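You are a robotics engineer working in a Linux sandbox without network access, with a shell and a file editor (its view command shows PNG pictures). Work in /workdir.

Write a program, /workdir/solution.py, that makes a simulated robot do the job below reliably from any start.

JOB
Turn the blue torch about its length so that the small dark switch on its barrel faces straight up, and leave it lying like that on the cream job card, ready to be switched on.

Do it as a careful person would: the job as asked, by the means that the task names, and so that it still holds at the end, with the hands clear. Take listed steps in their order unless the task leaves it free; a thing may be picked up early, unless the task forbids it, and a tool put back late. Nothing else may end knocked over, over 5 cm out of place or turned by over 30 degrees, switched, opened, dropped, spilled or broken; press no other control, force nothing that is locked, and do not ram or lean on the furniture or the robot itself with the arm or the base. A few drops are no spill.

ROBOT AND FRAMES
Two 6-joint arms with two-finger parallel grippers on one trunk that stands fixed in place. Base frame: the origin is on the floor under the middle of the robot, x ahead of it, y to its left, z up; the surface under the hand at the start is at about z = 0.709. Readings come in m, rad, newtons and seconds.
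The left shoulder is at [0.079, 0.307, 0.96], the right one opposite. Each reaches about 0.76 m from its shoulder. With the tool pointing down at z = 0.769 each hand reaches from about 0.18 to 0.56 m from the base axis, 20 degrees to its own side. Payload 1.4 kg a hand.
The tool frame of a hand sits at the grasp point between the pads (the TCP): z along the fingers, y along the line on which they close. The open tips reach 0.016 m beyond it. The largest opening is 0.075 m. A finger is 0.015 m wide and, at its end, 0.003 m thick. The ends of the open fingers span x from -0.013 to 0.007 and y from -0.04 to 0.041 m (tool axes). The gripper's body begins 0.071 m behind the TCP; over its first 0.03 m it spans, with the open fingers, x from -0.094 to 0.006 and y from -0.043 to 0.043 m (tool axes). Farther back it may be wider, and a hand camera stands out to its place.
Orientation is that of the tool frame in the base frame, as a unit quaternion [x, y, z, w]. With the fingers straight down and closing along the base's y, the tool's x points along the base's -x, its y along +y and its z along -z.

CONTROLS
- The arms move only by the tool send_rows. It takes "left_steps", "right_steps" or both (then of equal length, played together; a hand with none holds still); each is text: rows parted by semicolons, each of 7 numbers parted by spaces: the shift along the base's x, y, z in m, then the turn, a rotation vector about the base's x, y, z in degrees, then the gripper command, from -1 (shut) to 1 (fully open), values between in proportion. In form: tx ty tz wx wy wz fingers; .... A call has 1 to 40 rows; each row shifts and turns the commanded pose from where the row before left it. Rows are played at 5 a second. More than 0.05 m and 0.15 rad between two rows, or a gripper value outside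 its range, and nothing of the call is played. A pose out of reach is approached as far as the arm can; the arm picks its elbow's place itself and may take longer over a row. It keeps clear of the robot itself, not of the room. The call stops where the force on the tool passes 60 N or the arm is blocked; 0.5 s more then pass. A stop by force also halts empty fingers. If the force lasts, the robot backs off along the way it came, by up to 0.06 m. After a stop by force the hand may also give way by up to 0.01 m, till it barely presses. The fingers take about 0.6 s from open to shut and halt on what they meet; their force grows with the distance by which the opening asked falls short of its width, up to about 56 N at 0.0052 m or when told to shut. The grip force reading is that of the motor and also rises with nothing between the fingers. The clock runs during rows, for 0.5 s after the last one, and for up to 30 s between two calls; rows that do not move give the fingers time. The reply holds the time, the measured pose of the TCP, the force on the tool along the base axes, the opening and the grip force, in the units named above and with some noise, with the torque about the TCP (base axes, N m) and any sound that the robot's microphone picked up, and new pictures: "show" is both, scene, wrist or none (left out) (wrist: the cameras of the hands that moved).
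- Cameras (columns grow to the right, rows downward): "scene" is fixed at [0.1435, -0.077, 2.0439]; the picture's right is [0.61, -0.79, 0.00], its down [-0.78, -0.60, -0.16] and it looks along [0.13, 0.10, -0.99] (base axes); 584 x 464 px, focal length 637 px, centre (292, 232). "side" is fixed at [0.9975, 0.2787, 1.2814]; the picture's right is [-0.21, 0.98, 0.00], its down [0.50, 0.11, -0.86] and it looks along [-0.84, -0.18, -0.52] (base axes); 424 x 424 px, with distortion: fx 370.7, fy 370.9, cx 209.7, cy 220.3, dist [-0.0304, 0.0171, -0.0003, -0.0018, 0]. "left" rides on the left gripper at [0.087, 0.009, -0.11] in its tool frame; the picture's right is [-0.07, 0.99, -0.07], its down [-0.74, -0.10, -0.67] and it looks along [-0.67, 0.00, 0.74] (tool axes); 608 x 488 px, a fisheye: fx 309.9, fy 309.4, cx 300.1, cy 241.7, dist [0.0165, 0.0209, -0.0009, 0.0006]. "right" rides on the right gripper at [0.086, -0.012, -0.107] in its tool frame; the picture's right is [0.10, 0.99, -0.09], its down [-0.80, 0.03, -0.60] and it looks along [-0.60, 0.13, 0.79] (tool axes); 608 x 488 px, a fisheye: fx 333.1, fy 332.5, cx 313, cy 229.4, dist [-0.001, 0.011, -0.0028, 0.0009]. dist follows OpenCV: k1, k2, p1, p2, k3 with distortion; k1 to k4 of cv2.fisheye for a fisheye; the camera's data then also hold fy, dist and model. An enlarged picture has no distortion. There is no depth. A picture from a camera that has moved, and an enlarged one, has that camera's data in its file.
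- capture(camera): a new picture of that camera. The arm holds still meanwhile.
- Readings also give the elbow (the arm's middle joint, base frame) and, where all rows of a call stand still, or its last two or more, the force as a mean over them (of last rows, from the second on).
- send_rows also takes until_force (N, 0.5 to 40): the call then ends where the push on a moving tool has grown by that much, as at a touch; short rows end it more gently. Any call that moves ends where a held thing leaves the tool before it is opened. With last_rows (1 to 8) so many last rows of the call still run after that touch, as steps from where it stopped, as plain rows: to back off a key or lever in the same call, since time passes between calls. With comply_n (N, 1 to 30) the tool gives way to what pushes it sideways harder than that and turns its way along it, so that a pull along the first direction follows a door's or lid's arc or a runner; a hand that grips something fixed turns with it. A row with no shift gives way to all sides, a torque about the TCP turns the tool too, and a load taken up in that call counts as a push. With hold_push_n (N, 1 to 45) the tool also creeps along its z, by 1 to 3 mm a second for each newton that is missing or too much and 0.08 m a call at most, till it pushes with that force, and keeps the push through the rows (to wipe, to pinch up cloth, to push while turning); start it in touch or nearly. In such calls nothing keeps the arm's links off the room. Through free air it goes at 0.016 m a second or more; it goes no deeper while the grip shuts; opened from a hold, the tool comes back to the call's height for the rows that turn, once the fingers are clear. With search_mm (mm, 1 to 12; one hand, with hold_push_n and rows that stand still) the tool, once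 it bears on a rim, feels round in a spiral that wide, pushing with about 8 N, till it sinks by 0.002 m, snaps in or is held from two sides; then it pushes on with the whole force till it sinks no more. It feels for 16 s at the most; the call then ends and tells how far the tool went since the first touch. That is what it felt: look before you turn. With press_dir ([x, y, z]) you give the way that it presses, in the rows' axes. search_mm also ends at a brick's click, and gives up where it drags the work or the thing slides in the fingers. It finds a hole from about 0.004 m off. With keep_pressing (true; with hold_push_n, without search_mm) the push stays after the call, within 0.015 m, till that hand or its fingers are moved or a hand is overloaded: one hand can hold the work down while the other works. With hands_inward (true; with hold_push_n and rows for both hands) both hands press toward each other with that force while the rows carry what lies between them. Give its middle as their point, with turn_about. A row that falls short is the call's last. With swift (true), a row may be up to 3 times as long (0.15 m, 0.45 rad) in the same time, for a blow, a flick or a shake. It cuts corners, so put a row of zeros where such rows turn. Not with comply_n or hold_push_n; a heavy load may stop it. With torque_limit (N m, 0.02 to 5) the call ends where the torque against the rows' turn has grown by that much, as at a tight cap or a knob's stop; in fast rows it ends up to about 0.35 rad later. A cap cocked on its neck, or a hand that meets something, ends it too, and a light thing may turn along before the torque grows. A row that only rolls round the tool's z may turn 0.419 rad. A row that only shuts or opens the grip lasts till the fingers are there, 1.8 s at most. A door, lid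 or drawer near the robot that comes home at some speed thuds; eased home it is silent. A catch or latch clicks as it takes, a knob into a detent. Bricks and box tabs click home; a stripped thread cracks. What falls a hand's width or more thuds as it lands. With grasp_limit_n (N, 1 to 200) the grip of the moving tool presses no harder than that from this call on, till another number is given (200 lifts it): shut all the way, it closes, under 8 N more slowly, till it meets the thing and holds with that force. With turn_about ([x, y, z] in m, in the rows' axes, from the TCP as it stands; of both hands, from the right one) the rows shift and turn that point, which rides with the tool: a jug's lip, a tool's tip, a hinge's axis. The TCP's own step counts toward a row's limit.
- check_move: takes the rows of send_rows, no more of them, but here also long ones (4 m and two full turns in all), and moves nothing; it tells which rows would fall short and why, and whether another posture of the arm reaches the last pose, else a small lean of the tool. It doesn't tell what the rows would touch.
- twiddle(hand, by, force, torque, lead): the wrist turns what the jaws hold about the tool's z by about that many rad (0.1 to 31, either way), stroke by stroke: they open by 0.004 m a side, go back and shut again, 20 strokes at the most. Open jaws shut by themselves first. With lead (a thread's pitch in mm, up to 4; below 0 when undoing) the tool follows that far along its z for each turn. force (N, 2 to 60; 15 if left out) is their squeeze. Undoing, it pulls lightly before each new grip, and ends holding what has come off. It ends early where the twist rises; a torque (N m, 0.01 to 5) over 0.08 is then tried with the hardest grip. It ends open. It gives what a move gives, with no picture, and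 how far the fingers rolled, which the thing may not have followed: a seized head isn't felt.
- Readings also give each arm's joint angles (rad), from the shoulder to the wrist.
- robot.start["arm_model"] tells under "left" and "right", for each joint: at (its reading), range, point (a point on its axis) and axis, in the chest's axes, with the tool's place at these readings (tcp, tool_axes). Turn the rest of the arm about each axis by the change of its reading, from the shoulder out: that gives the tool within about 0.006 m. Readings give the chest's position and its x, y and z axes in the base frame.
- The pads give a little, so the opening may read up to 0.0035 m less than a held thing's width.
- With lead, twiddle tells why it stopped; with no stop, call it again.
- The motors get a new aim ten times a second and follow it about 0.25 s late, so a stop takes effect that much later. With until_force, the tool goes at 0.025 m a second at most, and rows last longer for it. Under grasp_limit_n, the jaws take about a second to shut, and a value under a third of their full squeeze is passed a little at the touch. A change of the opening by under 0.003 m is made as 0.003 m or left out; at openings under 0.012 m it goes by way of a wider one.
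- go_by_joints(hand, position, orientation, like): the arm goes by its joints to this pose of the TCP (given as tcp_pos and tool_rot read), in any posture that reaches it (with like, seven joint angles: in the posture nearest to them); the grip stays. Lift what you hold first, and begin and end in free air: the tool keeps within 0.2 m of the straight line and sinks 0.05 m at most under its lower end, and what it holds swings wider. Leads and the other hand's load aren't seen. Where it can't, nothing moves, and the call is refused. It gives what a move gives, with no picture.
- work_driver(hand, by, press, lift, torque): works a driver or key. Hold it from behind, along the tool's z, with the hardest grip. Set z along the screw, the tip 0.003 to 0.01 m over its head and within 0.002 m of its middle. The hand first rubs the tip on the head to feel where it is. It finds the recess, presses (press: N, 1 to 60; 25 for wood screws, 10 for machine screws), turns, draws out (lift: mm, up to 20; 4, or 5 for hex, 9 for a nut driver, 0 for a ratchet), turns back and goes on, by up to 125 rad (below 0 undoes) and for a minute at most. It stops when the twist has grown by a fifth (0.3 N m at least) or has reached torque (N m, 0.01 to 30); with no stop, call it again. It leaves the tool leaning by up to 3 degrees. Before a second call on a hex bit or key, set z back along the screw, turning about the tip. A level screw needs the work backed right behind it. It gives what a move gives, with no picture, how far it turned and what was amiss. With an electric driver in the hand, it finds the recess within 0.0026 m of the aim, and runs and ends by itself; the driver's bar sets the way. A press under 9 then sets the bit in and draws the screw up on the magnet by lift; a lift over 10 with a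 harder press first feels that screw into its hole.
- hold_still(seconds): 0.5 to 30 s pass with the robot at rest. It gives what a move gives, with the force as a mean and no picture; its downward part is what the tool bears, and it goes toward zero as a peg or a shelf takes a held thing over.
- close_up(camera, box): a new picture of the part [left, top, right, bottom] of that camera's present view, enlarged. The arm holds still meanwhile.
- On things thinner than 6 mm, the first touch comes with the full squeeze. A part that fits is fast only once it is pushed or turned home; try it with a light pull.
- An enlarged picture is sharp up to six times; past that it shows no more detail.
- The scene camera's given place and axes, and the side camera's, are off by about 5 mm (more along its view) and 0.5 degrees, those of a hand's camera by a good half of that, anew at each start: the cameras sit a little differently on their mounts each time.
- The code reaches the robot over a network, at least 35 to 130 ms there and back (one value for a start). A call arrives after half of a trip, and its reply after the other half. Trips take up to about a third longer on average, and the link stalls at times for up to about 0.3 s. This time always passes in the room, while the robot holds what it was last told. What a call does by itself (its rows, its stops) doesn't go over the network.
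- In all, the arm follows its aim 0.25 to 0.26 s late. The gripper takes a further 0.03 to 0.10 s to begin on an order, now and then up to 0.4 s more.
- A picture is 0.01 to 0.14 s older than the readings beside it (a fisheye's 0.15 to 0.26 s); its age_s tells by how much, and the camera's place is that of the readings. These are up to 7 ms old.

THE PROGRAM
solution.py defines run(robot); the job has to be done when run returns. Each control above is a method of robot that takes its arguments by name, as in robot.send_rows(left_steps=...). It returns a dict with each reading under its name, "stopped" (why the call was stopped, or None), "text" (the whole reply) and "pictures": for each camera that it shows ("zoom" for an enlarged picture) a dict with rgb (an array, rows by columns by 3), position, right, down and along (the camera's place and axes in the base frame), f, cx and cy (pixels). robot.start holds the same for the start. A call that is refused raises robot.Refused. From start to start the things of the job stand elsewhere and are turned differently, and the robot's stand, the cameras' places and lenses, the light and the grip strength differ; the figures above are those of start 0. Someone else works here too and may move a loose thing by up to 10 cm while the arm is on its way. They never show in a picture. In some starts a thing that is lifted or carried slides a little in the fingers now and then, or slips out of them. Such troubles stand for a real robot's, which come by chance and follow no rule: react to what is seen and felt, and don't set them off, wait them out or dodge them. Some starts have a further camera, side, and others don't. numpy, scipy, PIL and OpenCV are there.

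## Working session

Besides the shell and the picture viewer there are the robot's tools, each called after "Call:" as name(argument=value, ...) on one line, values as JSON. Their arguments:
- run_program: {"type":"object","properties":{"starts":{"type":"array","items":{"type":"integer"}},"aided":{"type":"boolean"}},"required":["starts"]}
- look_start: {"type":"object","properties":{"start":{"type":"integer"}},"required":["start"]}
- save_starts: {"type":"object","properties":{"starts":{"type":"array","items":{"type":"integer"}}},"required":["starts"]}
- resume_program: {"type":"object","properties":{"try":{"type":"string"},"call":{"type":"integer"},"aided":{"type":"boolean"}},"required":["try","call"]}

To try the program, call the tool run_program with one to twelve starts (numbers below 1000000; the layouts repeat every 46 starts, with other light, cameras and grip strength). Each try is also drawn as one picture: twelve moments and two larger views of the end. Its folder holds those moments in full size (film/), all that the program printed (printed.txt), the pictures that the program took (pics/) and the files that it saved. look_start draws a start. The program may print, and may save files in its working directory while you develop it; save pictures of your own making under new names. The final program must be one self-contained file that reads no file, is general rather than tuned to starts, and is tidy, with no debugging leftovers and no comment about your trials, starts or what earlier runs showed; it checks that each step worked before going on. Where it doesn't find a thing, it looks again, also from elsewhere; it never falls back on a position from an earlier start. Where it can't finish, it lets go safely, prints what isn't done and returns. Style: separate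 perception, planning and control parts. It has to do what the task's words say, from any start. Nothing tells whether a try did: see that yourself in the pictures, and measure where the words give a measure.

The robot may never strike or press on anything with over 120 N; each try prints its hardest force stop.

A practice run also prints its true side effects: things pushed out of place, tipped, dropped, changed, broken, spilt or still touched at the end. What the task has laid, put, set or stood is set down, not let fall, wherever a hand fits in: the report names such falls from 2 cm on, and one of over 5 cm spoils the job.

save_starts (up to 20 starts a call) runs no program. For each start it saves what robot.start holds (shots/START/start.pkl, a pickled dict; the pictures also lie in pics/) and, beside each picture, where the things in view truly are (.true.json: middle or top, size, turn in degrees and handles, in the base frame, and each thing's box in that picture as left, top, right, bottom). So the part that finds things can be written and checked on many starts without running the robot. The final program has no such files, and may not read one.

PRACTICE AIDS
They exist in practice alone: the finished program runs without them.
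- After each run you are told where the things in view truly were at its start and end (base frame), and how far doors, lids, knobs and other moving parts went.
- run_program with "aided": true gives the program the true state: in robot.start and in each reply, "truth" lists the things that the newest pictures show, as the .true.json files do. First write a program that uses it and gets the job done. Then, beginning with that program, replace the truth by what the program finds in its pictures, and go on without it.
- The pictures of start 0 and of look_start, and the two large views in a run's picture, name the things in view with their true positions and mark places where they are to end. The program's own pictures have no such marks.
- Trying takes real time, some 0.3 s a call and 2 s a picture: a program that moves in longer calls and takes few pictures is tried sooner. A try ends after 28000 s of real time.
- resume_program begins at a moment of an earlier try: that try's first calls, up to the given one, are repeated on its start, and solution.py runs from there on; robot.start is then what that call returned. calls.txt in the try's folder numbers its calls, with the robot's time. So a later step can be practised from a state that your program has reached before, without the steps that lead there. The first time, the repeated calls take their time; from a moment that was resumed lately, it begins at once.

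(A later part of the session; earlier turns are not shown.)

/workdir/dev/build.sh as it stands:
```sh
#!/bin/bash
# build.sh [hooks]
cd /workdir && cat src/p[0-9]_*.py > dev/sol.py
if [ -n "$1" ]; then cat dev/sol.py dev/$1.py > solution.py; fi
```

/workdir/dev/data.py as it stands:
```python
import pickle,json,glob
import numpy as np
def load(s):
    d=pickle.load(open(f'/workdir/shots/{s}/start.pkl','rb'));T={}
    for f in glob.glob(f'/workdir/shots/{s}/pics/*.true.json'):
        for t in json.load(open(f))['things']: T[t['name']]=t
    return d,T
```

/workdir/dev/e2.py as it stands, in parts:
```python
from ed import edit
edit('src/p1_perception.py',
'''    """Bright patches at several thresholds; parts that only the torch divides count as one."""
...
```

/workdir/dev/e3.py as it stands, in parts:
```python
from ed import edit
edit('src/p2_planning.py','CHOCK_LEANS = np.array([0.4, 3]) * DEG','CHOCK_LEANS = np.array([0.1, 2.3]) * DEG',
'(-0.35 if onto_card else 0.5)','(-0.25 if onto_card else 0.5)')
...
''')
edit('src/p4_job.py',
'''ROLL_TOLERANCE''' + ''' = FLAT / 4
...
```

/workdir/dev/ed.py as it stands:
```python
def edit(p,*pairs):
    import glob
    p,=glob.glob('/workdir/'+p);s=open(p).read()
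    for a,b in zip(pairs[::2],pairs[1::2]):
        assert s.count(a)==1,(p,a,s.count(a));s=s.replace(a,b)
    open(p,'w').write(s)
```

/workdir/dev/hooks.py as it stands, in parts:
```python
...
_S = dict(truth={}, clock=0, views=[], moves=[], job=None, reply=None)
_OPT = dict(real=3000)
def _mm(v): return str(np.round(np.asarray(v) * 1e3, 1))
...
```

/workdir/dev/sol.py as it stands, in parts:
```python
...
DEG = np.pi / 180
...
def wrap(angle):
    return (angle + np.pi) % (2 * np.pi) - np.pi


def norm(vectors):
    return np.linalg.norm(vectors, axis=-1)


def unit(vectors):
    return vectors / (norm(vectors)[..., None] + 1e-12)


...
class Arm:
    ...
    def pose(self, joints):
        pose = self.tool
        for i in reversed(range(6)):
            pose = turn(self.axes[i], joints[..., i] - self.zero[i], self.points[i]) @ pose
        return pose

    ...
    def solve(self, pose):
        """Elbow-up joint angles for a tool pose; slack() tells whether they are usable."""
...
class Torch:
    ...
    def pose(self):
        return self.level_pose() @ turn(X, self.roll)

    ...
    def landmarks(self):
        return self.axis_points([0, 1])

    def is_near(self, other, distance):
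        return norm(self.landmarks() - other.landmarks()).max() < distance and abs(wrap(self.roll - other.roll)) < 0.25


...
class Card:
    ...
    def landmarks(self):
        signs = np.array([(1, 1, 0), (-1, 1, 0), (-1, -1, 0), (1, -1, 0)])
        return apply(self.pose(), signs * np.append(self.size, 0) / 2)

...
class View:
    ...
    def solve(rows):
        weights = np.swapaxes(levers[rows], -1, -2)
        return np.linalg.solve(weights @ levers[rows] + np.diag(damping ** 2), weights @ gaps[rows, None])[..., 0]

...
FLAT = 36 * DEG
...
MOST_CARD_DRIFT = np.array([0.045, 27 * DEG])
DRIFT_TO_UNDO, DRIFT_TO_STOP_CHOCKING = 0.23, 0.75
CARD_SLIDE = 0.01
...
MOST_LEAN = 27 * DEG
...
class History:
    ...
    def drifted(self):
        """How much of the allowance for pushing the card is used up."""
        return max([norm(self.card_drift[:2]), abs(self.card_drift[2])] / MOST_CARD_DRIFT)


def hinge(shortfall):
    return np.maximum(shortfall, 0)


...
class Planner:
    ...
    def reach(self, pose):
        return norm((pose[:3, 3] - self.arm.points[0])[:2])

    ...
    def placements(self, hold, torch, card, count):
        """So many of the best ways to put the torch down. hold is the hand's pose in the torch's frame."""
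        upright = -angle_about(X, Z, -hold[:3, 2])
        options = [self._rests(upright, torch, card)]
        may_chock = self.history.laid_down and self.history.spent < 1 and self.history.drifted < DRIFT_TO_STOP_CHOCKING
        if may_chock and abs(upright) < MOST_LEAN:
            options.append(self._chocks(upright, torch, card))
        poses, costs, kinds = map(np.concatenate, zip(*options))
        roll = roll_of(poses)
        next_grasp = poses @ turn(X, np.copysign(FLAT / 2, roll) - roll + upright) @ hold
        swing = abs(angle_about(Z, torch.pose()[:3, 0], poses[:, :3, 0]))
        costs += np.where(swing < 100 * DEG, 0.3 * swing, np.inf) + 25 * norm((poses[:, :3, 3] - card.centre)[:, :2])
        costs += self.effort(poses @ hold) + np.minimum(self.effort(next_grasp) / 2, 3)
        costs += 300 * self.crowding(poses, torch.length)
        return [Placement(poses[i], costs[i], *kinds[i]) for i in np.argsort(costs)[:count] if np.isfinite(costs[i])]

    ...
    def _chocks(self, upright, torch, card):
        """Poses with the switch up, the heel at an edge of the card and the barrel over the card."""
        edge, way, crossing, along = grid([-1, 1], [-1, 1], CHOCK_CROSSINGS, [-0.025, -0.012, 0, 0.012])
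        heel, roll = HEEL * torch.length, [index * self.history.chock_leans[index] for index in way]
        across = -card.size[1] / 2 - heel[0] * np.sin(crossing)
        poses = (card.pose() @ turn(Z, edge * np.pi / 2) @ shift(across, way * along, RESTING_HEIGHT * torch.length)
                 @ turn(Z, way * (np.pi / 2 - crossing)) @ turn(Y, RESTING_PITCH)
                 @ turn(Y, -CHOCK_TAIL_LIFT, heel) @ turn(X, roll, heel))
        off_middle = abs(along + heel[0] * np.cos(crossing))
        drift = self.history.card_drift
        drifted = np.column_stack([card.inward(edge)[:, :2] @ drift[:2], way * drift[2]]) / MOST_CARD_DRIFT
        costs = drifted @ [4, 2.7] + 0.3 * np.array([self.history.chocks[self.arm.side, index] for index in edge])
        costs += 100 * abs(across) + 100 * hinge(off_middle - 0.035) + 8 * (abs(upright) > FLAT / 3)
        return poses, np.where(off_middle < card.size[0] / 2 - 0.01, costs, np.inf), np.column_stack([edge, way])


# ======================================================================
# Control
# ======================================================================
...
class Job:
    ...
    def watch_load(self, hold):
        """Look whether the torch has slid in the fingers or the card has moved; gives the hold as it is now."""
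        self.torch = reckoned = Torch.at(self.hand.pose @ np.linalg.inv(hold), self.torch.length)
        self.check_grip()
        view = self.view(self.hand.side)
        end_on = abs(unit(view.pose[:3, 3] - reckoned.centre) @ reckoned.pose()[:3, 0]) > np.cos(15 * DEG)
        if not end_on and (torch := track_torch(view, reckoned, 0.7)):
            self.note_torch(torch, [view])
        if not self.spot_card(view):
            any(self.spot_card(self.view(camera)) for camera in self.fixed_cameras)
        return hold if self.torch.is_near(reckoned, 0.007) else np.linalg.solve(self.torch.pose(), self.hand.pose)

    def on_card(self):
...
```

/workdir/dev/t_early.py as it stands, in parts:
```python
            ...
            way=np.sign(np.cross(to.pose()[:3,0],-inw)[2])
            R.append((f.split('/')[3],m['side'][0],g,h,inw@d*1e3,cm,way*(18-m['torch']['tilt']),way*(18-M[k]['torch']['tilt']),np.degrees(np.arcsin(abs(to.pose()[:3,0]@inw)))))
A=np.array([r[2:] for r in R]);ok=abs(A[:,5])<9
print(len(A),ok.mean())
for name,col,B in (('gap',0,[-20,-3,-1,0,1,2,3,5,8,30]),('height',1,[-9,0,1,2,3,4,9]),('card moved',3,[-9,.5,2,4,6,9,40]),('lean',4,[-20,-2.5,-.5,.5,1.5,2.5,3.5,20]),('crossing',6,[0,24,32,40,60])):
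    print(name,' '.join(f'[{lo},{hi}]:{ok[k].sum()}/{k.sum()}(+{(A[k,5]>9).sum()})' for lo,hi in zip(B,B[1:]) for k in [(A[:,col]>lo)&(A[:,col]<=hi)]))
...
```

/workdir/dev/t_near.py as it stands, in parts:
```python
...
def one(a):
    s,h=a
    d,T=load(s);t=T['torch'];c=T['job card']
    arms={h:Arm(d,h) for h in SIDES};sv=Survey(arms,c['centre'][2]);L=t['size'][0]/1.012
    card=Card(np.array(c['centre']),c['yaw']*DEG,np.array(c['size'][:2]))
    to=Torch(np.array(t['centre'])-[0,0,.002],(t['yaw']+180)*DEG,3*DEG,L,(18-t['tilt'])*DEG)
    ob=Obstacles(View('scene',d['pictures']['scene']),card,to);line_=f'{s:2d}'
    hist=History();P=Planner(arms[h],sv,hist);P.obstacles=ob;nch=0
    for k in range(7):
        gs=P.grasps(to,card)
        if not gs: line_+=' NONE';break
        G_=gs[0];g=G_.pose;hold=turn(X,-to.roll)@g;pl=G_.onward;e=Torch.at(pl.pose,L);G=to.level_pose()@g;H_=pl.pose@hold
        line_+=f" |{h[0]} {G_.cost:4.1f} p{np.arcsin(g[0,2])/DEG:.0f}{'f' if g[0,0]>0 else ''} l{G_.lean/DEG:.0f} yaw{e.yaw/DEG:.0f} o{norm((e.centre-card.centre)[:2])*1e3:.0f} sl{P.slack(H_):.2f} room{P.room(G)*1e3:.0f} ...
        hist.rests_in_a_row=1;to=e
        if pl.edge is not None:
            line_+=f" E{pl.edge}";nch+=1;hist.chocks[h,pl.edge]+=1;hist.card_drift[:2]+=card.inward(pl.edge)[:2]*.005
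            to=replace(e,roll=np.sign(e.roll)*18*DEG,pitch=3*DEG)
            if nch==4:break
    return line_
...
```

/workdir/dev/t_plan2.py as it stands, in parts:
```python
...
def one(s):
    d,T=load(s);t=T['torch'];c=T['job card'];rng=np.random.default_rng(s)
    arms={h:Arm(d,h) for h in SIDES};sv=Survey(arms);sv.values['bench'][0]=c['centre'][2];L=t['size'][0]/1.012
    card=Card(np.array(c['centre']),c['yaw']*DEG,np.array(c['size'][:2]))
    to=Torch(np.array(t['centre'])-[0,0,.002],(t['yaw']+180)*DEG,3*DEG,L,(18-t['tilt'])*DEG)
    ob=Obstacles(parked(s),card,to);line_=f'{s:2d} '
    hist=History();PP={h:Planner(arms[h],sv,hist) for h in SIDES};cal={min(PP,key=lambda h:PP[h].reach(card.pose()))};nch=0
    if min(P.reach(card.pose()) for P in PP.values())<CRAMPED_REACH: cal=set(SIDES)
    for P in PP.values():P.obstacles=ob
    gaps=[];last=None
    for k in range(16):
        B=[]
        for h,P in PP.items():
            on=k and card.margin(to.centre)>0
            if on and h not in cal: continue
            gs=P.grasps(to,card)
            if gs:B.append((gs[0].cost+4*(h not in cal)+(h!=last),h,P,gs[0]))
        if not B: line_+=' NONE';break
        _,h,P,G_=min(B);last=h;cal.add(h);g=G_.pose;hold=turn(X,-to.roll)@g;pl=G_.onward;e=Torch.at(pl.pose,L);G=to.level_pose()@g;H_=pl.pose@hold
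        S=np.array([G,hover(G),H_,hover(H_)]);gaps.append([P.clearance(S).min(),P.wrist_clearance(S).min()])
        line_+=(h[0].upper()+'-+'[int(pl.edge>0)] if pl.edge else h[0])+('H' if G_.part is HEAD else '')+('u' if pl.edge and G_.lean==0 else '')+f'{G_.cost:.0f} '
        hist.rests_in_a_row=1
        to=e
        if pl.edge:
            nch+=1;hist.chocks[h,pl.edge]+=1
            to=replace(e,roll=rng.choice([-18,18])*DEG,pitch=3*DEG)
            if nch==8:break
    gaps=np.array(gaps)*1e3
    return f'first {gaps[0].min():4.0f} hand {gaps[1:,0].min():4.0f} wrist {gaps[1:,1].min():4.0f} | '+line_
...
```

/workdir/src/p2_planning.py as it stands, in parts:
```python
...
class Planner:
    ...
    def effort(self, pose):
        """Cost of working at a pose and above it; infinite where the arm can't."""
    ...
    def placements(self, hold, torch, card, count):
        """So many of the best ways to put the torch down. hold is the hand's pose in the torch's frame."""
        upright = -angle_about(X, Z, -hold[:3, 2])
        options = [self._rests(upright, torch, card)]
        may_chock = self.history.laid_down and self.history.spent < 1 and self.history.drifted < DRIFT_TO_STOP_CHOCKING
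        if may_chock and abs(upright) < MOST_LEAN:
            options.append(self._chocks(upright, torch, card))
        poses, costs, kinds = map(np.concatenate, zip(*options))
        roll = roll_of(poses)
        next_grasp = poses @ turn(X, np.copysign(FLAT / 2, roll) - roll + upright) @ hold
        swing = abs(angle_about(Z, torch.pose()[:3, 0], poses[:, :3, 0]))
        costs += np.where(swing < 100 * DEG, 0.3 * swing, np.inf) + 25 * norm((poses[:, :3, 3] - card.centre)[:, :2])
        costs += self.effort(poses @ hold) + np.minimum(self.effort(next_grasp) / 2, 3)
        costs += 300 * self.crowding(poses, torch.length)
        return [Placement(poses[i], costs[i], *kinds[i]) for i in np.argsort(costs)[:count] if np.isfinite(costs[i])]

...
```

```bash
cd /workdir/dev && python - <<'E'
s=open('t_early.py').read()
s=s.replace("np.degrees(np.arcsin(abs(to.pose()[:3,0]@inw)))))","""np.degrees(np.arcsin(abs(to.pose()[:3,0]@inw))),
                 inw@unit((p0[:3,3]-a.points[0])*[1,1,0]),inw@(m['pose']-M[i-1]['pose'])[:3,3]*1e3,inw@(M[i+1]['pose']-m['pose'])[:3,3]*1e3,
                 np.degrees(np.arcsin(abs(m['pose'][2,1]))),np.degrees(np.arccos(-m['pose'][2,2])),(m['pose']-M[i-1]['pose'])[2,3]*1e3,M[i-1]['F'][2],m['F'][2],norm((p0[:3,3]-a.points[0])[:2]),(M[i+1]['pose']-m['pose'])[2,3]*1e3,inw@(M[i-1]['pose']-M[i-2]['pose'])[:3,3]*1e3))""")
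s=s[:s.index("for name,col,B")]+'''
good=(A[:,3]>.5)&(A[:,4]>-.5)&(A[:,4]<2.5)&(A[:,0]<7);print('plausible',good.sum(),ok[good].mean())
for name,col,B in (('gap',0,[0,3,4,5,6,7]),('height',1,[0,3,4,5,9]),('card moved',3,[.5,2,4,6,9,40]),('out',7,[-1.1,-.7,-.2,.3,.7,1.1]),('relax in',8,[-9,-.6,-.3,-.1,.1,.3,9]),('open in',9,[-9,-.6,-.3,-.1,.1,.3,9]),('finger lean',10,[-1,2,5,10,30]),('tool pitch',11,[0,10,20,30,40,50,70]),('relax z',12,[-9,-.3,-.1,.1,.3,.6,9]),('Fz drag',13,[-9,1,3,5,7,30]),('Fz relax',14,[-9,-2,-1,0,1,2,30]),('reach',15,[0,.3,.4,.5,.6,.8]),('open z',16,[-9,-.3,-.1,.1,.3,9]),('last step',17,[-9,.3,1,2,3,30])):
    print(name,' '.join(f'[{lo},{hi}]:{ok[k].sum()}/{k.sum()}(+{(A[k,5]>9).sum()})' for lo,hi in zip(B,B[1:]) for k in [good&(A[:,col]>lo)&(A[:,col]<=hi)]))
k=A[:,10]>10;print('all leaning',ok[k].sum(),k.sum(),A[k][:,[4,5]].T)
pickle.dump(R,open('early.pkl','wb'))
'''
open('t_early2.py','w').write(s)
E
python t_early2.py xxx 030 031 032 033 034 035 036 037 051 052
```

```text
298 0.18456375838926176
plausible 186 0.2849462365591398
gap [0,3]:1/6(+4) [3,4]:10/24(+10) [4,5]:18/76(+48) [5,6]:23/66(+36) [6,7]:1/14(+12)
height [0,3]:1/13(+9) [3,4]:28/69(+32) [4,5]:21/84(+52) [5,9]:3/20(+17)
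card moved [0.5,2]:14/43(+24) [2,4]:27/75(+39) [4,6]:8/33(+22) [6,9]:3/18(+13) [9,40]:1/17(+12)
out [-1.1,-0.7]:14/35(+16) [-0.7,-0.2]:9/23(+9) [-0.2,0.3]:8/28(+18) [0.3,0.7]:6/43(+32) [0.7,1.1]:16/57(+35)
relax in [-9,-0.6]:27/101(+62) [-0.6,-0.3]:11/35(+20) [-0.3,-0.1]:8/23(+12) [-0.1,0.1]:4/12(+7) [0.1,0.3]:1/2(+1) [0.3,9]:2/13(+8)
open in [-9,-0.6]:3/11(+4) [-0.6,-0.3]:3/13(+8) [-0.3,-0.1]:7/27(+19) [-0.1,0.1]:21/57(+32) [0.1,0.3]:7/34(+20) [0.3,9]:12/44(+27)
finger lean [-1,2]:46/163(+97) [2,5]:6/16(+10) [5,10]:0/0(+0) [10,30]:1/7(+3)
tool pitch [0,10]:10/45(+29) [10,20]:22/52(+25) [20,30]:10/29(+13) [30,40]:8/36(+25) [40,50]:3/23(+17) [50,70]:0/1(+1)
relax z [-9,-0.3]:0/5(+5) [-0.3,-0.1]:5/15(+7) [-0.1,0.1]:12/44(+24) [0.1,0.3]:18/50(+29) [0.3,0.6]:13/39(+21) [0.6,9]:5/33(+24)
Fz drag [-9,1]:22/70(+36) [1,3]:26/91(+57) [3,5]:5/23(+15) [5,7]:0/2(+2) [7,30]:0/0(+0)
Fz relax [-9,-2]:2/7(+5) [-2,-1]:7/32(+18) [-1,0]:16/57(+35) [0,1]:19/60(+34) [1,2]:7/24(+15) [2,30]:2/6(+3)
reach [0,0.3]:11/48(+32) [0.3,0.4]:15/41(+20) [0.4,0.5]:8/27(+14) [0.5,0.6]:15/43(+23) [0.6,0.8]:4/27(+21)
open z [-9,-0.3]:7/18(+9) [-0.3,-0.1]:4/14(+9) [-0.1,0.1]:30/101(+57) [0.1,0.3]:5/17(+12) [0.3,9]:7/36(+23)
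last step [-9,0.3]:3/11(+7) [0.3,1]:7/22(+13) [1,2]:20/69(+42) [2,3]:9/46(+30) [3,30]:14/38(+18)
all leaning 1 36 [[ 13.  17.   3.   2.   1.   2.   9.  20.  -0.  -3.   2. -14.  -9.   2.   1.   1.  -0.  -0.  -4.   2. -14.  -0.  -0.  15.  13.  14.   2.   2.   3.   3.   3.   3.   3.   2.   3.   7.]
 [ 18.  18.  15.  18. -18. -18.  17.  18. -18. -18.  18. -18. -20.  18.  15.  15.  18.  14. -18.   3. -18. -18.  15.  15.  18.  15. -18. -18. -18. -18. -18. -18. -18. -18. -18.  18.]]
```

```bash
cd /workdir/dev && ls -tr *.py | tr '\n' ' '; ls *.md ../*.md 2>/dev/null; echo; grep -l "grasp_limit_n" *.py | tr '\n' ' '; echo; grep -ho "grasp_limit_n *= *[^)]*" *.py src_v*/*.py | sort | uniq -c; for f in hooks_*.py; do echo "== $f"; diff hooks.py $f | grep '^>' | cut -c1-220 | tail -22; done 2>/dev/null | tail -60; nproc
```

```text
list.py crops.py mont.py cam.py pnp.py fitq.py prof.py stats.py exp_base.py tf.py kin.py exp_servo.py data.py t_det.py viz.py t_det2.py t_moves.py x_id.py t_id.py t_id2.py x_id2.py t_id3.py t_far.py x_id3.py t_id4.py t_k.py t_lag.py t_views.py t_teal.py t_sw.py x_bal.py t_asym.py x_two.py t_zoom.py x_chock.py t_card.py t_card2.py t_lay.py ed.py t_fall.py t_rel.py e1.py t_drift.py t_pick.py t_fz.py x_room.py t_room.py t_near.py t_whole.py t_whole2.py sol_old.py e2.py t_find.py t_lean.py e3.py t_ch.py flow.py t_gap.py t_lift.py t_dbg.py t_tune.py t_heel.py t_flex.py t_top.py t_seq.py t_plan.py t_pic.py t_edge.py tune_body.py x_tune.py summ.py t_y.py t_x.py t_z.py t_end.py solution_038.py t_w.py t_w2.py t_w3.py solution_041.py t_end41.py t_diff.py t_87.py t_87b.py t_plan2.py t_87c.py hooks_b.py t_miss.py solution_045.py t_64.py t_64c.py t_64b.py t_lay2.py x_lay.py t_jump.py x_drag.py t_end45.py t_slide.py hooks.py t_early.py fakedrift.py sol.py t_early2.py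 
sol.py sol_old.py solution_038.py solution_041.py solution_045.py x_bal.py x_chock.py 
     16 grasp_limit_n=GRIP_FORCE
      2 grasp_limit_n=f
== hooks_b.py
> _tr=Hand.travel
> def _travel(s,j):
>     global MOST_MISS
>     first=_sys._getframe(1).f_code.co_name=='hover_over_torch' and not _S.get('forced')
>     if first: _S['forced']=True; MOST_MISS=0; print('FORCED back-out')
>     try: _tr(s,j)
>     finally: MOST_MISS=0.03
> Hand.travel=_travel
2
```

```bash
cd /workdir/dev && tail -70 x_chock.py | cut -c1-200; echo ======; cat tune_body.py | cut -c1-200 | head -50
```

```text
_send = Hand._send
def _logsend(s, aims, **k):
    m = dict(side=s.side, q0=s.joints, aim0=s.arm.solve(s.aim), aims=s.arm.solve(np.array(aims)), opening=s.opening, by=[_sys._getframe(i).f_code.co_name for i in (1, 2, 3)])
    try: _send(s, aims, **k)
    finally: _S['moves'].append(dict(m, q1=s.joints, width=s.width, F=_S['reply'][s.side + '_ft_force'], clock=_S['clock'], pose=s.pose, torch=_S['truth'].get('torch')))
Hand._send = _logsend
def run(robot):
    t0 = _time.process_time()
    try: _run(_Robot(robot))
    except BaseException: _tb.print_exc(file=_sys.stdout)
    for v in _S['views']: v['pose'] = v.pop('view').pose
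    j = _S['job']
    _pk.dump(dict(start=robot.start, views=_S['views'], moves=_S['moves'], values={k: v for k, v in j.survey.values.items() if not isinstance(k, View)}), open('log.pkl', 'wb'))
    print('clock', _S['clock'], 'cpu %.0f' % (_time.process_time() - t0), 'views', len(_S['views']), 'moves', len(_S['moves']))
    print(' ' * 2500)
MOST_ROUNDS = min(MOST_ROUNDS, _OPT.get('rounds', 6))

def _tilt(): return _S['truth']['torch']['tilt']
def _cardt(): T = _S['truth']['job card']; return np.array([*T['centre'][:2], T['yaw'] / 1e3])
def _run(robot):
    job = Job(robot); print(job.do()); hand = job.hand; rng = np.random.default_rng(int(job.survey.bench * 1e5))
    def grasp_at(lean):
        pose = shift((WAIST.station - .5) * job.torch.length) @ turn(X, lean) @ turn(Y, -6 * DEG) @ FINGERS_DOWN @ shift(z=.0085 - TIP_REACH)
        return Grasp(WAIST, lean, .0085, pose, 0)
    def go(pose): hand._follow(hand.planner.joints_for(pose[None]), .04, hand.trim)
    def F(): return np.array(_S['reply'][hand.side + '_ft_force'])
    for n in range(36):
        sg = (1, -1)[n // 3 % 2]; phi = rng.choice([18, 25, 33]) * DEG; th = rng.uniform(0, 1.8); mode = n % 3; up = rng.choice([.3, 1.]); extra = rng.choice([0, 2])
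        lean = np.copysign(FLAT / 2, job.torch.roll) if abs(_tilt() - 18) > 9 else 0
        job.choose_grasp = lambda: grasp_at(lean)
        try: hold = job.pick()
        except Setback as e: print('TT', e); job.withdraw(); job.look_again(); continue
        L = job.torch.length
        hold = np.linalg.solve(replace(job.torch, roll=lean).pose(), hand.pose); z0 = job.torch.centre[2]; p0 = job.torch.pitch
        hand.settle(shift(z=.02) @ hand.pose, .003)
        job.torch = Torch.at(hand.pose @ np.linalg.inv(hold), L); t = track_torch(job.view(hand.side), job.torch)
        if not t or norm(t.landmarks() - job.torch.landmarks()).max() > .005:
            print('TT slid'); job.withdraw(); job.look_again(); continue
        card = job.card; cy = wrap(2 * card.yaw) / 2
        nrm = sg * turn(Z, cy)[:3, 1]; e = turn(Z, cy)[:3, 0]; ax = turn(Z, cy + sg * phi)[:3, 0]
        V = card.centre - nrm * (card.size[1] / 2 + .005) - e * .035
        place = Torch(np.append((V + ax * .26 * L)[:2], z0), cy + sg * phi, p0 - up * DEG, L, -sg * th * DEG).pose()
        def now(): return Torch.at(hand.pose @ np.linalg.inv(hold), L)
        def dist(): return (apply(hand.pose @ np.linalg.inv(hold), np.array([[-.26 * L, 0, -.132 * L]]))[0] - V) @ nrm * 1e3 - 5
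        hand.glide(*line(hand.pose, shift(z=.01) @ place @ hold, .02))
        want = shift(z=.006) @ place @ hold; g = want.copy()
        for _ in range(3):
            hand.glide(g); g[:3, :3] = Rotation.from_rotvec(.7 * Rotation.from_matrix(want[:3, :3] @ hand.pose[:3, :3].T).as_rotvec()).as_matrix() @ g[:3, :3]
        hand.glide(g)
        job.torch = now(); v = job.view(hand.side); t = track_torch(v, job.torch); cam = t and switch_roll(switch_evidence(v, t)); cam = (cam - job.torch.roll) / DEG if cam else np.nan
        down = hand.planner.way_down(hand.pose); zs = [hand.pose[2, 3]]; F0 = F()
        for k in range(16):
            g = shift(*(down * .0015)) @ g; go(g); zs.append(hand.pose[2, 3])
            if k >= 3 and zs[-3] - zs[-1] < .0009: break
        for k in range(extra): g = shift(*(down * .001)) @ g; go(g)
        F1 = F() - F0; r1 = -sg * now().roll / DEG; z1 = hand.pose[2, 3]
        for k in range(20):
            g = shift(*(nrm * .0015)) @ g; go(g)
            if dist() > 3: break
        F2 = F() - F0; r2 = -sg * now().roll / DEG; d2 = dist(); z2 = hand.pose[2, 3]
        if mode or F2[2] > 10:
            hand.heading *= 0; hand.goal = hand.joints; hand._send([hand.arm.pose(hand.joints + hand.trim)] * 3)
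        if mode == 2:
            for f in (8, 2): hand._send([hand.aim] * 3, grasp_limit_n=f)
        t0, r3, dc, d3, z3, F3, pit = _tilt(), -sg * now().roll / DEG, _cardt() - _S['c0'] if 'c0' in _S else np.zeros(3), dist(), hand.pose[2, 3], F() - F0, (p0 - now().pitch) / DEG
        before = hand.pose; hand.open_to(hand.width + .012); ts = [_tilt()]; jump = (hand.pose - before)[:3, 3]
        if abs(ts[-1] - 18) < 12: robot.hold_still(seconds=30); ts.append(_tilt())
        job.withdraw(); v = job.view(hand.side); job.torch = Torch.at(place, L); job.spot_torch(v); job.spot_card(v); ts.append(_tilt()); _S['c0'] = _cardt()
        print(f'TT {n} s{sg:+d} m{mode} phi {phi / DEG:.0f} th {r1:.1f} {r2:.1f} {r3:.1f} cam {r3 - sg * cam:.1f} up {pit:.1f} Fz {F1[2]:.0f} {F2[2]:.0f} {F3[2]:.0f} z {(z2 - z1) * 1e3:.1f} {(z3 - z1)
    job.withdraw()
======

def _tilt(): return _S['truth']['torch']['tilt']
MOST_CARD_DRIFT = np.array([.06, .7]); MOST_RESTS = 1000
_P = {}
_chock = Job.chock
def _ch(s, placement, hold, level):
    _chock(s, placement, hold, level); h = s.hand; way = s.card.inward(placement.edge); p0 = h.pose
    if _P['fine']:
        for _ in range(6):
            h._follow([h.planner.joints_for(shift(*.0003 * way) @ h.planner.pose_at(h.goal))], .04, h.trim)
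            if (h.pose - p0)[:3, 3] @ way > .0012: break
    _P['on'] = apply(np.linalg.inv(hold), HEEL[None] * s.torch.length)[0]
Job.chock = _ch
_relax = Hand.relax
def _rl(h):
    p = _P.pop('on', None)
    if p is None or _P['rel'] == 0: return _relax(h)
    if _P['rel'] == 1:
        h.goal, h.heading = h.joints, np.zeros(6); h._follow([h.goal], .04, h._trim_for(-2 * Z, p))
    print('      relax', _f(h), 'tilt', _tilt())
Hand.relax = _rl
def _params(rng):
    return dict(cross=int(rng.choice([15, 28, 43])), fine=int(rng.choice([0, 1])), rel=int(rng.choice([0, 1, 2])), lift=float(rng.choice([.4, 1.2])))
def _run(robot, N=50):
    global MOST_CHOCKS, CHOCK_CROSSINGS, CHOCK_TAIL_LIFT
    MOST_CHOCKS = 1000; _OPT.update(keep=50, real=3800)
    job = Job(robot); job.first_look(); ok = True; rng = np.random.default_rng(int(job.survey.bench * 1e6))
    for k in range(2 * N):
        if job.history.chocks.total() >= N or _time.time() - _S['t0'] > _OPT['real'] - 200: break
        _P.clear(); _P.update(_params(rng)); print('P', _P)
        CHOCK_CROSSINGS, CHOCK_TAIL_LIFT = np.array([_P['cross']]) * DEG, _P['lift'] * DEG
        try:
            if not ok: job.withdraw(); job.look_again()
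            ok = False; up = job.on_card() and job.switch_up()
            if up:
                MOST_CHOCKS = 1
                job.choose_grasp = lambda: next(g for g in job.hand.planner.grasps(job.torch, job.card) if g.lean == 0)
                try: job.pick()
                finally: del job.choose_grasp
                job.torch = replace(job.torch, roll=0); hold = np.linalg.solve(job.torch.pose(), job.hand.pose)
            else: job.choose_hand(); hold = job.pick()
            job.put_down(hold); ok = True
        except (Setback, robot.Refused, StopIteration) as e: print('Setback', e)
        MOST_CHOCKS = 1000
    job.withdraw(); job.park(); print('drift', job.history.card_drift)
```

```bash
cd /workdir/dev && python - <<'E'
from ed import edit
edit('src/p1_perception.py',
'''    def is_near(self, other, distance):
        return norm(self.landmarks() - other.landmarks()).max() < distance and abs(wrap(self.roll - other.roll)) < 0.25
''','''    def is_near(self, other, distance, roll=0.25):
        return norm(self.landmarks() - other.landmarks()).max() < distance and abs(wrap(self.roll - other.roll)) < roll
''')
edit('src/p2_planning.py',
'''        may_chock = self.history.laid_down and self.history.spent < 1 and self.history.drifted < DRIFT_TO_STOP_CHOCKING
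        if may_chock and abs(upright) < MOST_LEAN:
''','''        if abs(upright) < FLAT / 3 and self.history.laid_down and self.history.spent < 1:
''',
'''        """Poses with the switch up, the heel at an edge of the card and the barrel over the card."""
''','''        """Poses with the switch up, the heel at an edge of the card and the barrel over the card.

        Each chock pushes the card a little, so one that has drifted far may only be pushed back.
        """
''',
'''        costs += 100 * abs(across) + 100 * hinge(off_middle - 0.035) + 8 * (abs(upright) > FLAT / 3)
        return poses, np.where(off_middle < card.size[0] / 2 - 0.01, costs, np.inf), np.column_stack([edge, way])
''','''        costs += 100 * abs(across) + 100 * hinge(off_middle - 0.035)
        costs[off_middle > card.size[0] / 2 - 0.01] = np.inf
        if self.history.drifted > FAR_DRIFT:
            costs[drifted.sum(1) > -self.history.drifted / 2] = np.inf
        return poses, costs, np.column_stack([edge, way])
''',
'''DRIFT_TO_UNDO, DRIFT_TO_STOP_CHOCKING = 0.23, 0.75''','''SLIGHT_DRIFT, FAR_DRIFT = 0.23, 0.75''')
edit('src/p4_job.py','DRIFT_TO_UNDO','SLIGHT_DRIFT',
'''        return hold if self.torch.is_near(reckoned, 0.007) else np.linalg.solve(self.torch.pose(), self.hand.pose)
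''','''        if self.torch.is_near(reckoned, 0.007, 0.8 * FLAT):
            self.torch = reckoned
            return hold
        return np.linalg.solve(self.torch.pose(), self.hand.pose)
''')
E
./build.sh; awk 'length>120' sol.py; sed -i 's/Pool(4)/Pool(2)/' t_plan2.py; tail -3 t_plan2.py; time python t_plan2.py > plan.txt; python - <<'E'
import re
for l in open('/workdir/dev/plan.txt'):
    if '|' not in l: print(l); continue
    a,b=l.split('|');T=b.split();s=''.join(t[0] for t in T[1:]);body=s.lstrip('lr')
    if sum(c.islower() for c in body)>0 or len(body)<8: print(l.strip())
E
```

```text
if __name__=='__main__':
    with Pool(2) as p:R=p.map(one,[int(a) for a in sys.argv[1:]] or [*range(46),87],1)
    print('\n'.join(R))
first   13 hand   54 wrist   98 |  6 r28 R-3 R-4 R+4 r27 R-4 R+4 r27 R-4 R+4 r27 R-5
first   29 hand   26 wrist   24 | 11 r27 R+3 R+3 R-3 r28 R+4 R-3 r28 R+4 R+4 R+4
first   -1 hand   41 wrist   27 | 13 l34 R-4 R-4 R+4 r27 R+4 r27 R+5 R+5 r27 R-5 R-5
first   35 hand   51 wrist  120 | 15 r26 R+3 R+4 R-4 r27 R-4 r27 R+4 R+4 R-4 R-4
first   27 hand   51 wrist   39 | 25 r29 R+7 R+7 r30 r30 r30 r30 r30 r30 r30 r30 r30 r30 r30 r30 r30
first   18 hand    3 wrist   74 | 30 lH41 L-7 L-H19 l28 L-6 L-5 L-H22 l28 L-7 L-H23 L-6
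first   19 hand   10 wrist   27 | 33 r28 R+4 R+4 R+H23 R+H23 R-4 r28 R-5 r28 R-5 R-5
first   25 hand   -4 wrist   43 | 35 r27 R-4 R+8 R+4 r27 R-4 R+8 r27 R+5 r27 R-4 R+9
first   16 hand   54 wrist   61 | 37 r27 R+4 R+4 R-4 R-4 R-4 r27 R+4 R+4 R+5
first   11 hand   31 wrist  107 | 42 r31 R+3 R+4 R+4 R+4 R+4 R+5 R-5 r28 R+5
real	3m47.088s
user	7m22.721s
sys	0m1.005s
```

```bash
cd /workdir/dev && python - <<'E'
s=open('t_plan2.py').read()
s=s.replace("        hist.rests_in_a_row=1\n","        hist.rests_in_a_row=1;print(h,'lean %.0f'%(G_.lean/DEG),'flip',g[0,0]>0,'pitch %.0f'%(np.arcsin(g[0,2])/DEG),'cost %.1f %.1f'%(G_.cost,pl.cost),pl.edge,e.centre.round(3),'yaw %.0f roll %.0f'%(e.yaw/DEG,e.roll/DEG),card.centre,round(card.yaw/DEG),cal,P.reach(card.pose()))\n").replace('range(16)','range(7)')
open('t_plan3.py','w').write(s)
E
python t_plan3.py 25
```

```text
right lean 0 flip False pitch -6 cost 28.6 28.2 0 [ 0.235 -0.251  0.737] yaw 61 roll 18 [ 0.225 -0.228  0.717] 46 {'right', 'left'} 0.18002499826413
right lean 18 flip False pitch 18 cost 6.5 6.2 1 [ 0.247 -0.234  0.738] yaw 89 roll -1 [ 0.225 -0.228  0.717] 46 {'right', 'left'} 0.18002499826413
right lean 18 flip False pitch 18 cost 6.6 6.3 1 [ 0.247 -0.234  0.738] yaw 89 roll -1 [ 0.225 -0.228  0.717] 46 {'right', 'left'} 0.18002499826413
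right lean 18 flip False pitch 10 cost 30.0 29.6 0 [ 0.222 -0.243  0.737] yaw 79 roll -18 [ 0.225 -0.228  0.717] 46 {'right', 'left'} 0.18002499826413
right lean 18 flip False pitch 10 cost 30.0 29.5 0 [ 0.222 -0.243  0.737] yaw 79 roll -18 [ 0.225 -0.228  0.717] 46 {'right', 'left'} 0.18002499826413
right lean 18 flip False pitch 10 cost 30.0 29.5 0 [ 0.222 -0.243  0.737] yaw 79 roll -18 [ 0.225 -0.228  0.717] 46 {'right', 'left'} 0.18002499826413
right lean 18 flip False pitch 10 cost 30.0 29.5 0 [ 0.222 -0.243  0.737] yaw 79 roll -18 [ 0.225 -0.228  0.717] 46 {'right', 'left'} 0.18002499826413
first   27 hand   51 wrist   39 | 25 r29 R+7 R+7 r30 r30 r30 r30 
```

```bash
cd /workdir/dev && python - <<'E'
from ed import edit
edit('src/p2_planning.py',
'''np.minimum(self.effort(next_grasp) / 2, 3)''','''np.minimum(self.effort(next_grasp) / 2, np.where(kinds[:, 0], 3, 10))''')
E
./build.sh; python t_plan3.py 25 | cut -c1-100; cat > planshow.py <<'E'
for l in open('/workdir/dev/plan.txt'):
    if '|' not in l: print(l); continue
    a,b=l.split('|');T=b.split();s=''.join(t[0] for t in T[1:]);body=s.lstrip('lr')
    if sum(c.islower() for c in body)>0 or len(body)<8 or min(int(x) for x in a.split()[1::2])<3: print(l.strip())
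E
cp plan.txt plan0.txt; python t_plan2.py > plan.txt; python planshow.py
```

```text
right lean 0 flip False pitch -6 cost 28.6 28.2 0 [ 0.235 -0.251  0.737] yaw 61 roll 18 [ 0.225 -0.2
right lean 18 flip False pitch 18 cost 6.5 6.2 1 [ 0.247 -0.234  0.738] yaw 89 roll -1 [ 0.225 -0.22
right lean 18 flip False pitch 18 cost 6.6 6.3 1 [ 0.247 -0.234  0.738] yaw 89 roll -1 [ 0.225 -0.22
right lean 18 flip True pitch 10 cost 33.9 31.5 0 [ 0.263 -0.229  0.737] yaw 179 roll -18 [ 0.225 -0
right lean -18 flip True pitch 10 cost 9.5 6.7 1 [ 0.248 -0.233  0.738] yaw -177 roll 1 [ 0.225 -0.2
left lean 18 flip False pitch 26 cost 15.7 13.9 -1 [ 0.228 -0.196  0.738] yaw -91 roll -1 [ 0.225 -0
right lean -18 flip True pitch 10 cost 10.2 7.5 1 [ 0.248 -0.233  0.738] yaw -177 roll 1 [ 0.225 -0.
first   27 hand   12 wrist   26 | 25 r29 R+7 R+7 r34 R+10 L-16 R+10 
first   13 hand   54 wrist   98 |  6 r28 R-3 R-4 R+4 r27 R-4 R+4 r27 R-4 R+4 r27 R-5
first   29 hand   26 wrist   24 | 11 r27 R+3 R+3 R-3 r28 R+4 R-3 r28 R+4 R+4 R+4
first   -1 hand   41 wrist   27 | 13 l34 R-4 R-4 R+4 r27 R+4 r27 R+5 R+5 r27 R-5 R-5
first   -3 hand   23 wrist   99 | 14 lH44 R+5 R+5 R+5 R+6 R+6 R+6 R+7 R+7
first   35 hand   51 wrist  120 | 15 r26 R+3 R+4 R-4 r27 R-4 r27 R+4 R+4 R-4 R-4
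first   -6 hand   54 wrist   27 | 22 r31 R+3 R+3 R+4 R+4 R+4 R+5 R+5 R+5
first   27 hand   12 wrist   26 | 25 r29 R+7 R+7 r34 R+10 L-16 R+10 R+11 R+12 L-16
first   18 hand    3 wrist   74 | 30 lH41 L-7 L-H19 l28 L-6 L-5 L-H22 l28 L-7 L-H23 L-6
first   19 hand   10 wrist   27 | 33 r28 R+4 R+4 R+H23 R+H23 R-4 r28 R-5 r28 R-5 R-5
first   25 hand   -4 wrist   43 | 35 r27 R-4 R+8 R+4 r27 R-4 R+8 r27 R+5 r27 R-4 R+9
first   16 hand   54 wrist   61 | 37 r27 R+4 R+4 R-4 R-4 R-4 r27 R+4 R+4 R+5
first   20 hand   -2 wrist   14 | 41 lH41 L+7 L+4 R-4 R-6 R-12 R-13 R-4 R-5
first   11 hand   31 wrist  107 | 42 r31 R+3 R+4 R+4 R+4 R+4 R+5 R-5 r28 R+5
```

```bash
cd /workdir/dev && diff plan0.txt plan.txt; sed -i 's/_OPT = dict(real=3000)/_OPT = dict(real=6500, keep=30)/' hooks.py; mkdir -p src_v12 && cp ../src/*.py src_v12/; awk 'length>120' sol.py; ./build.sh hooks
```

```text
26c26
< first   27 hand   51 wrist   39 | 25 r29 R+7 R+7 r30 r30 r30 r30 r30 r30 r30 r30 r30 r30 r30 r30 r30 
---
> first   27 hand   12 wrist   26 | 25 r29 R+7 R+7 r34 R+10 L-16 R+10 R+11 R+12 L-16 
```

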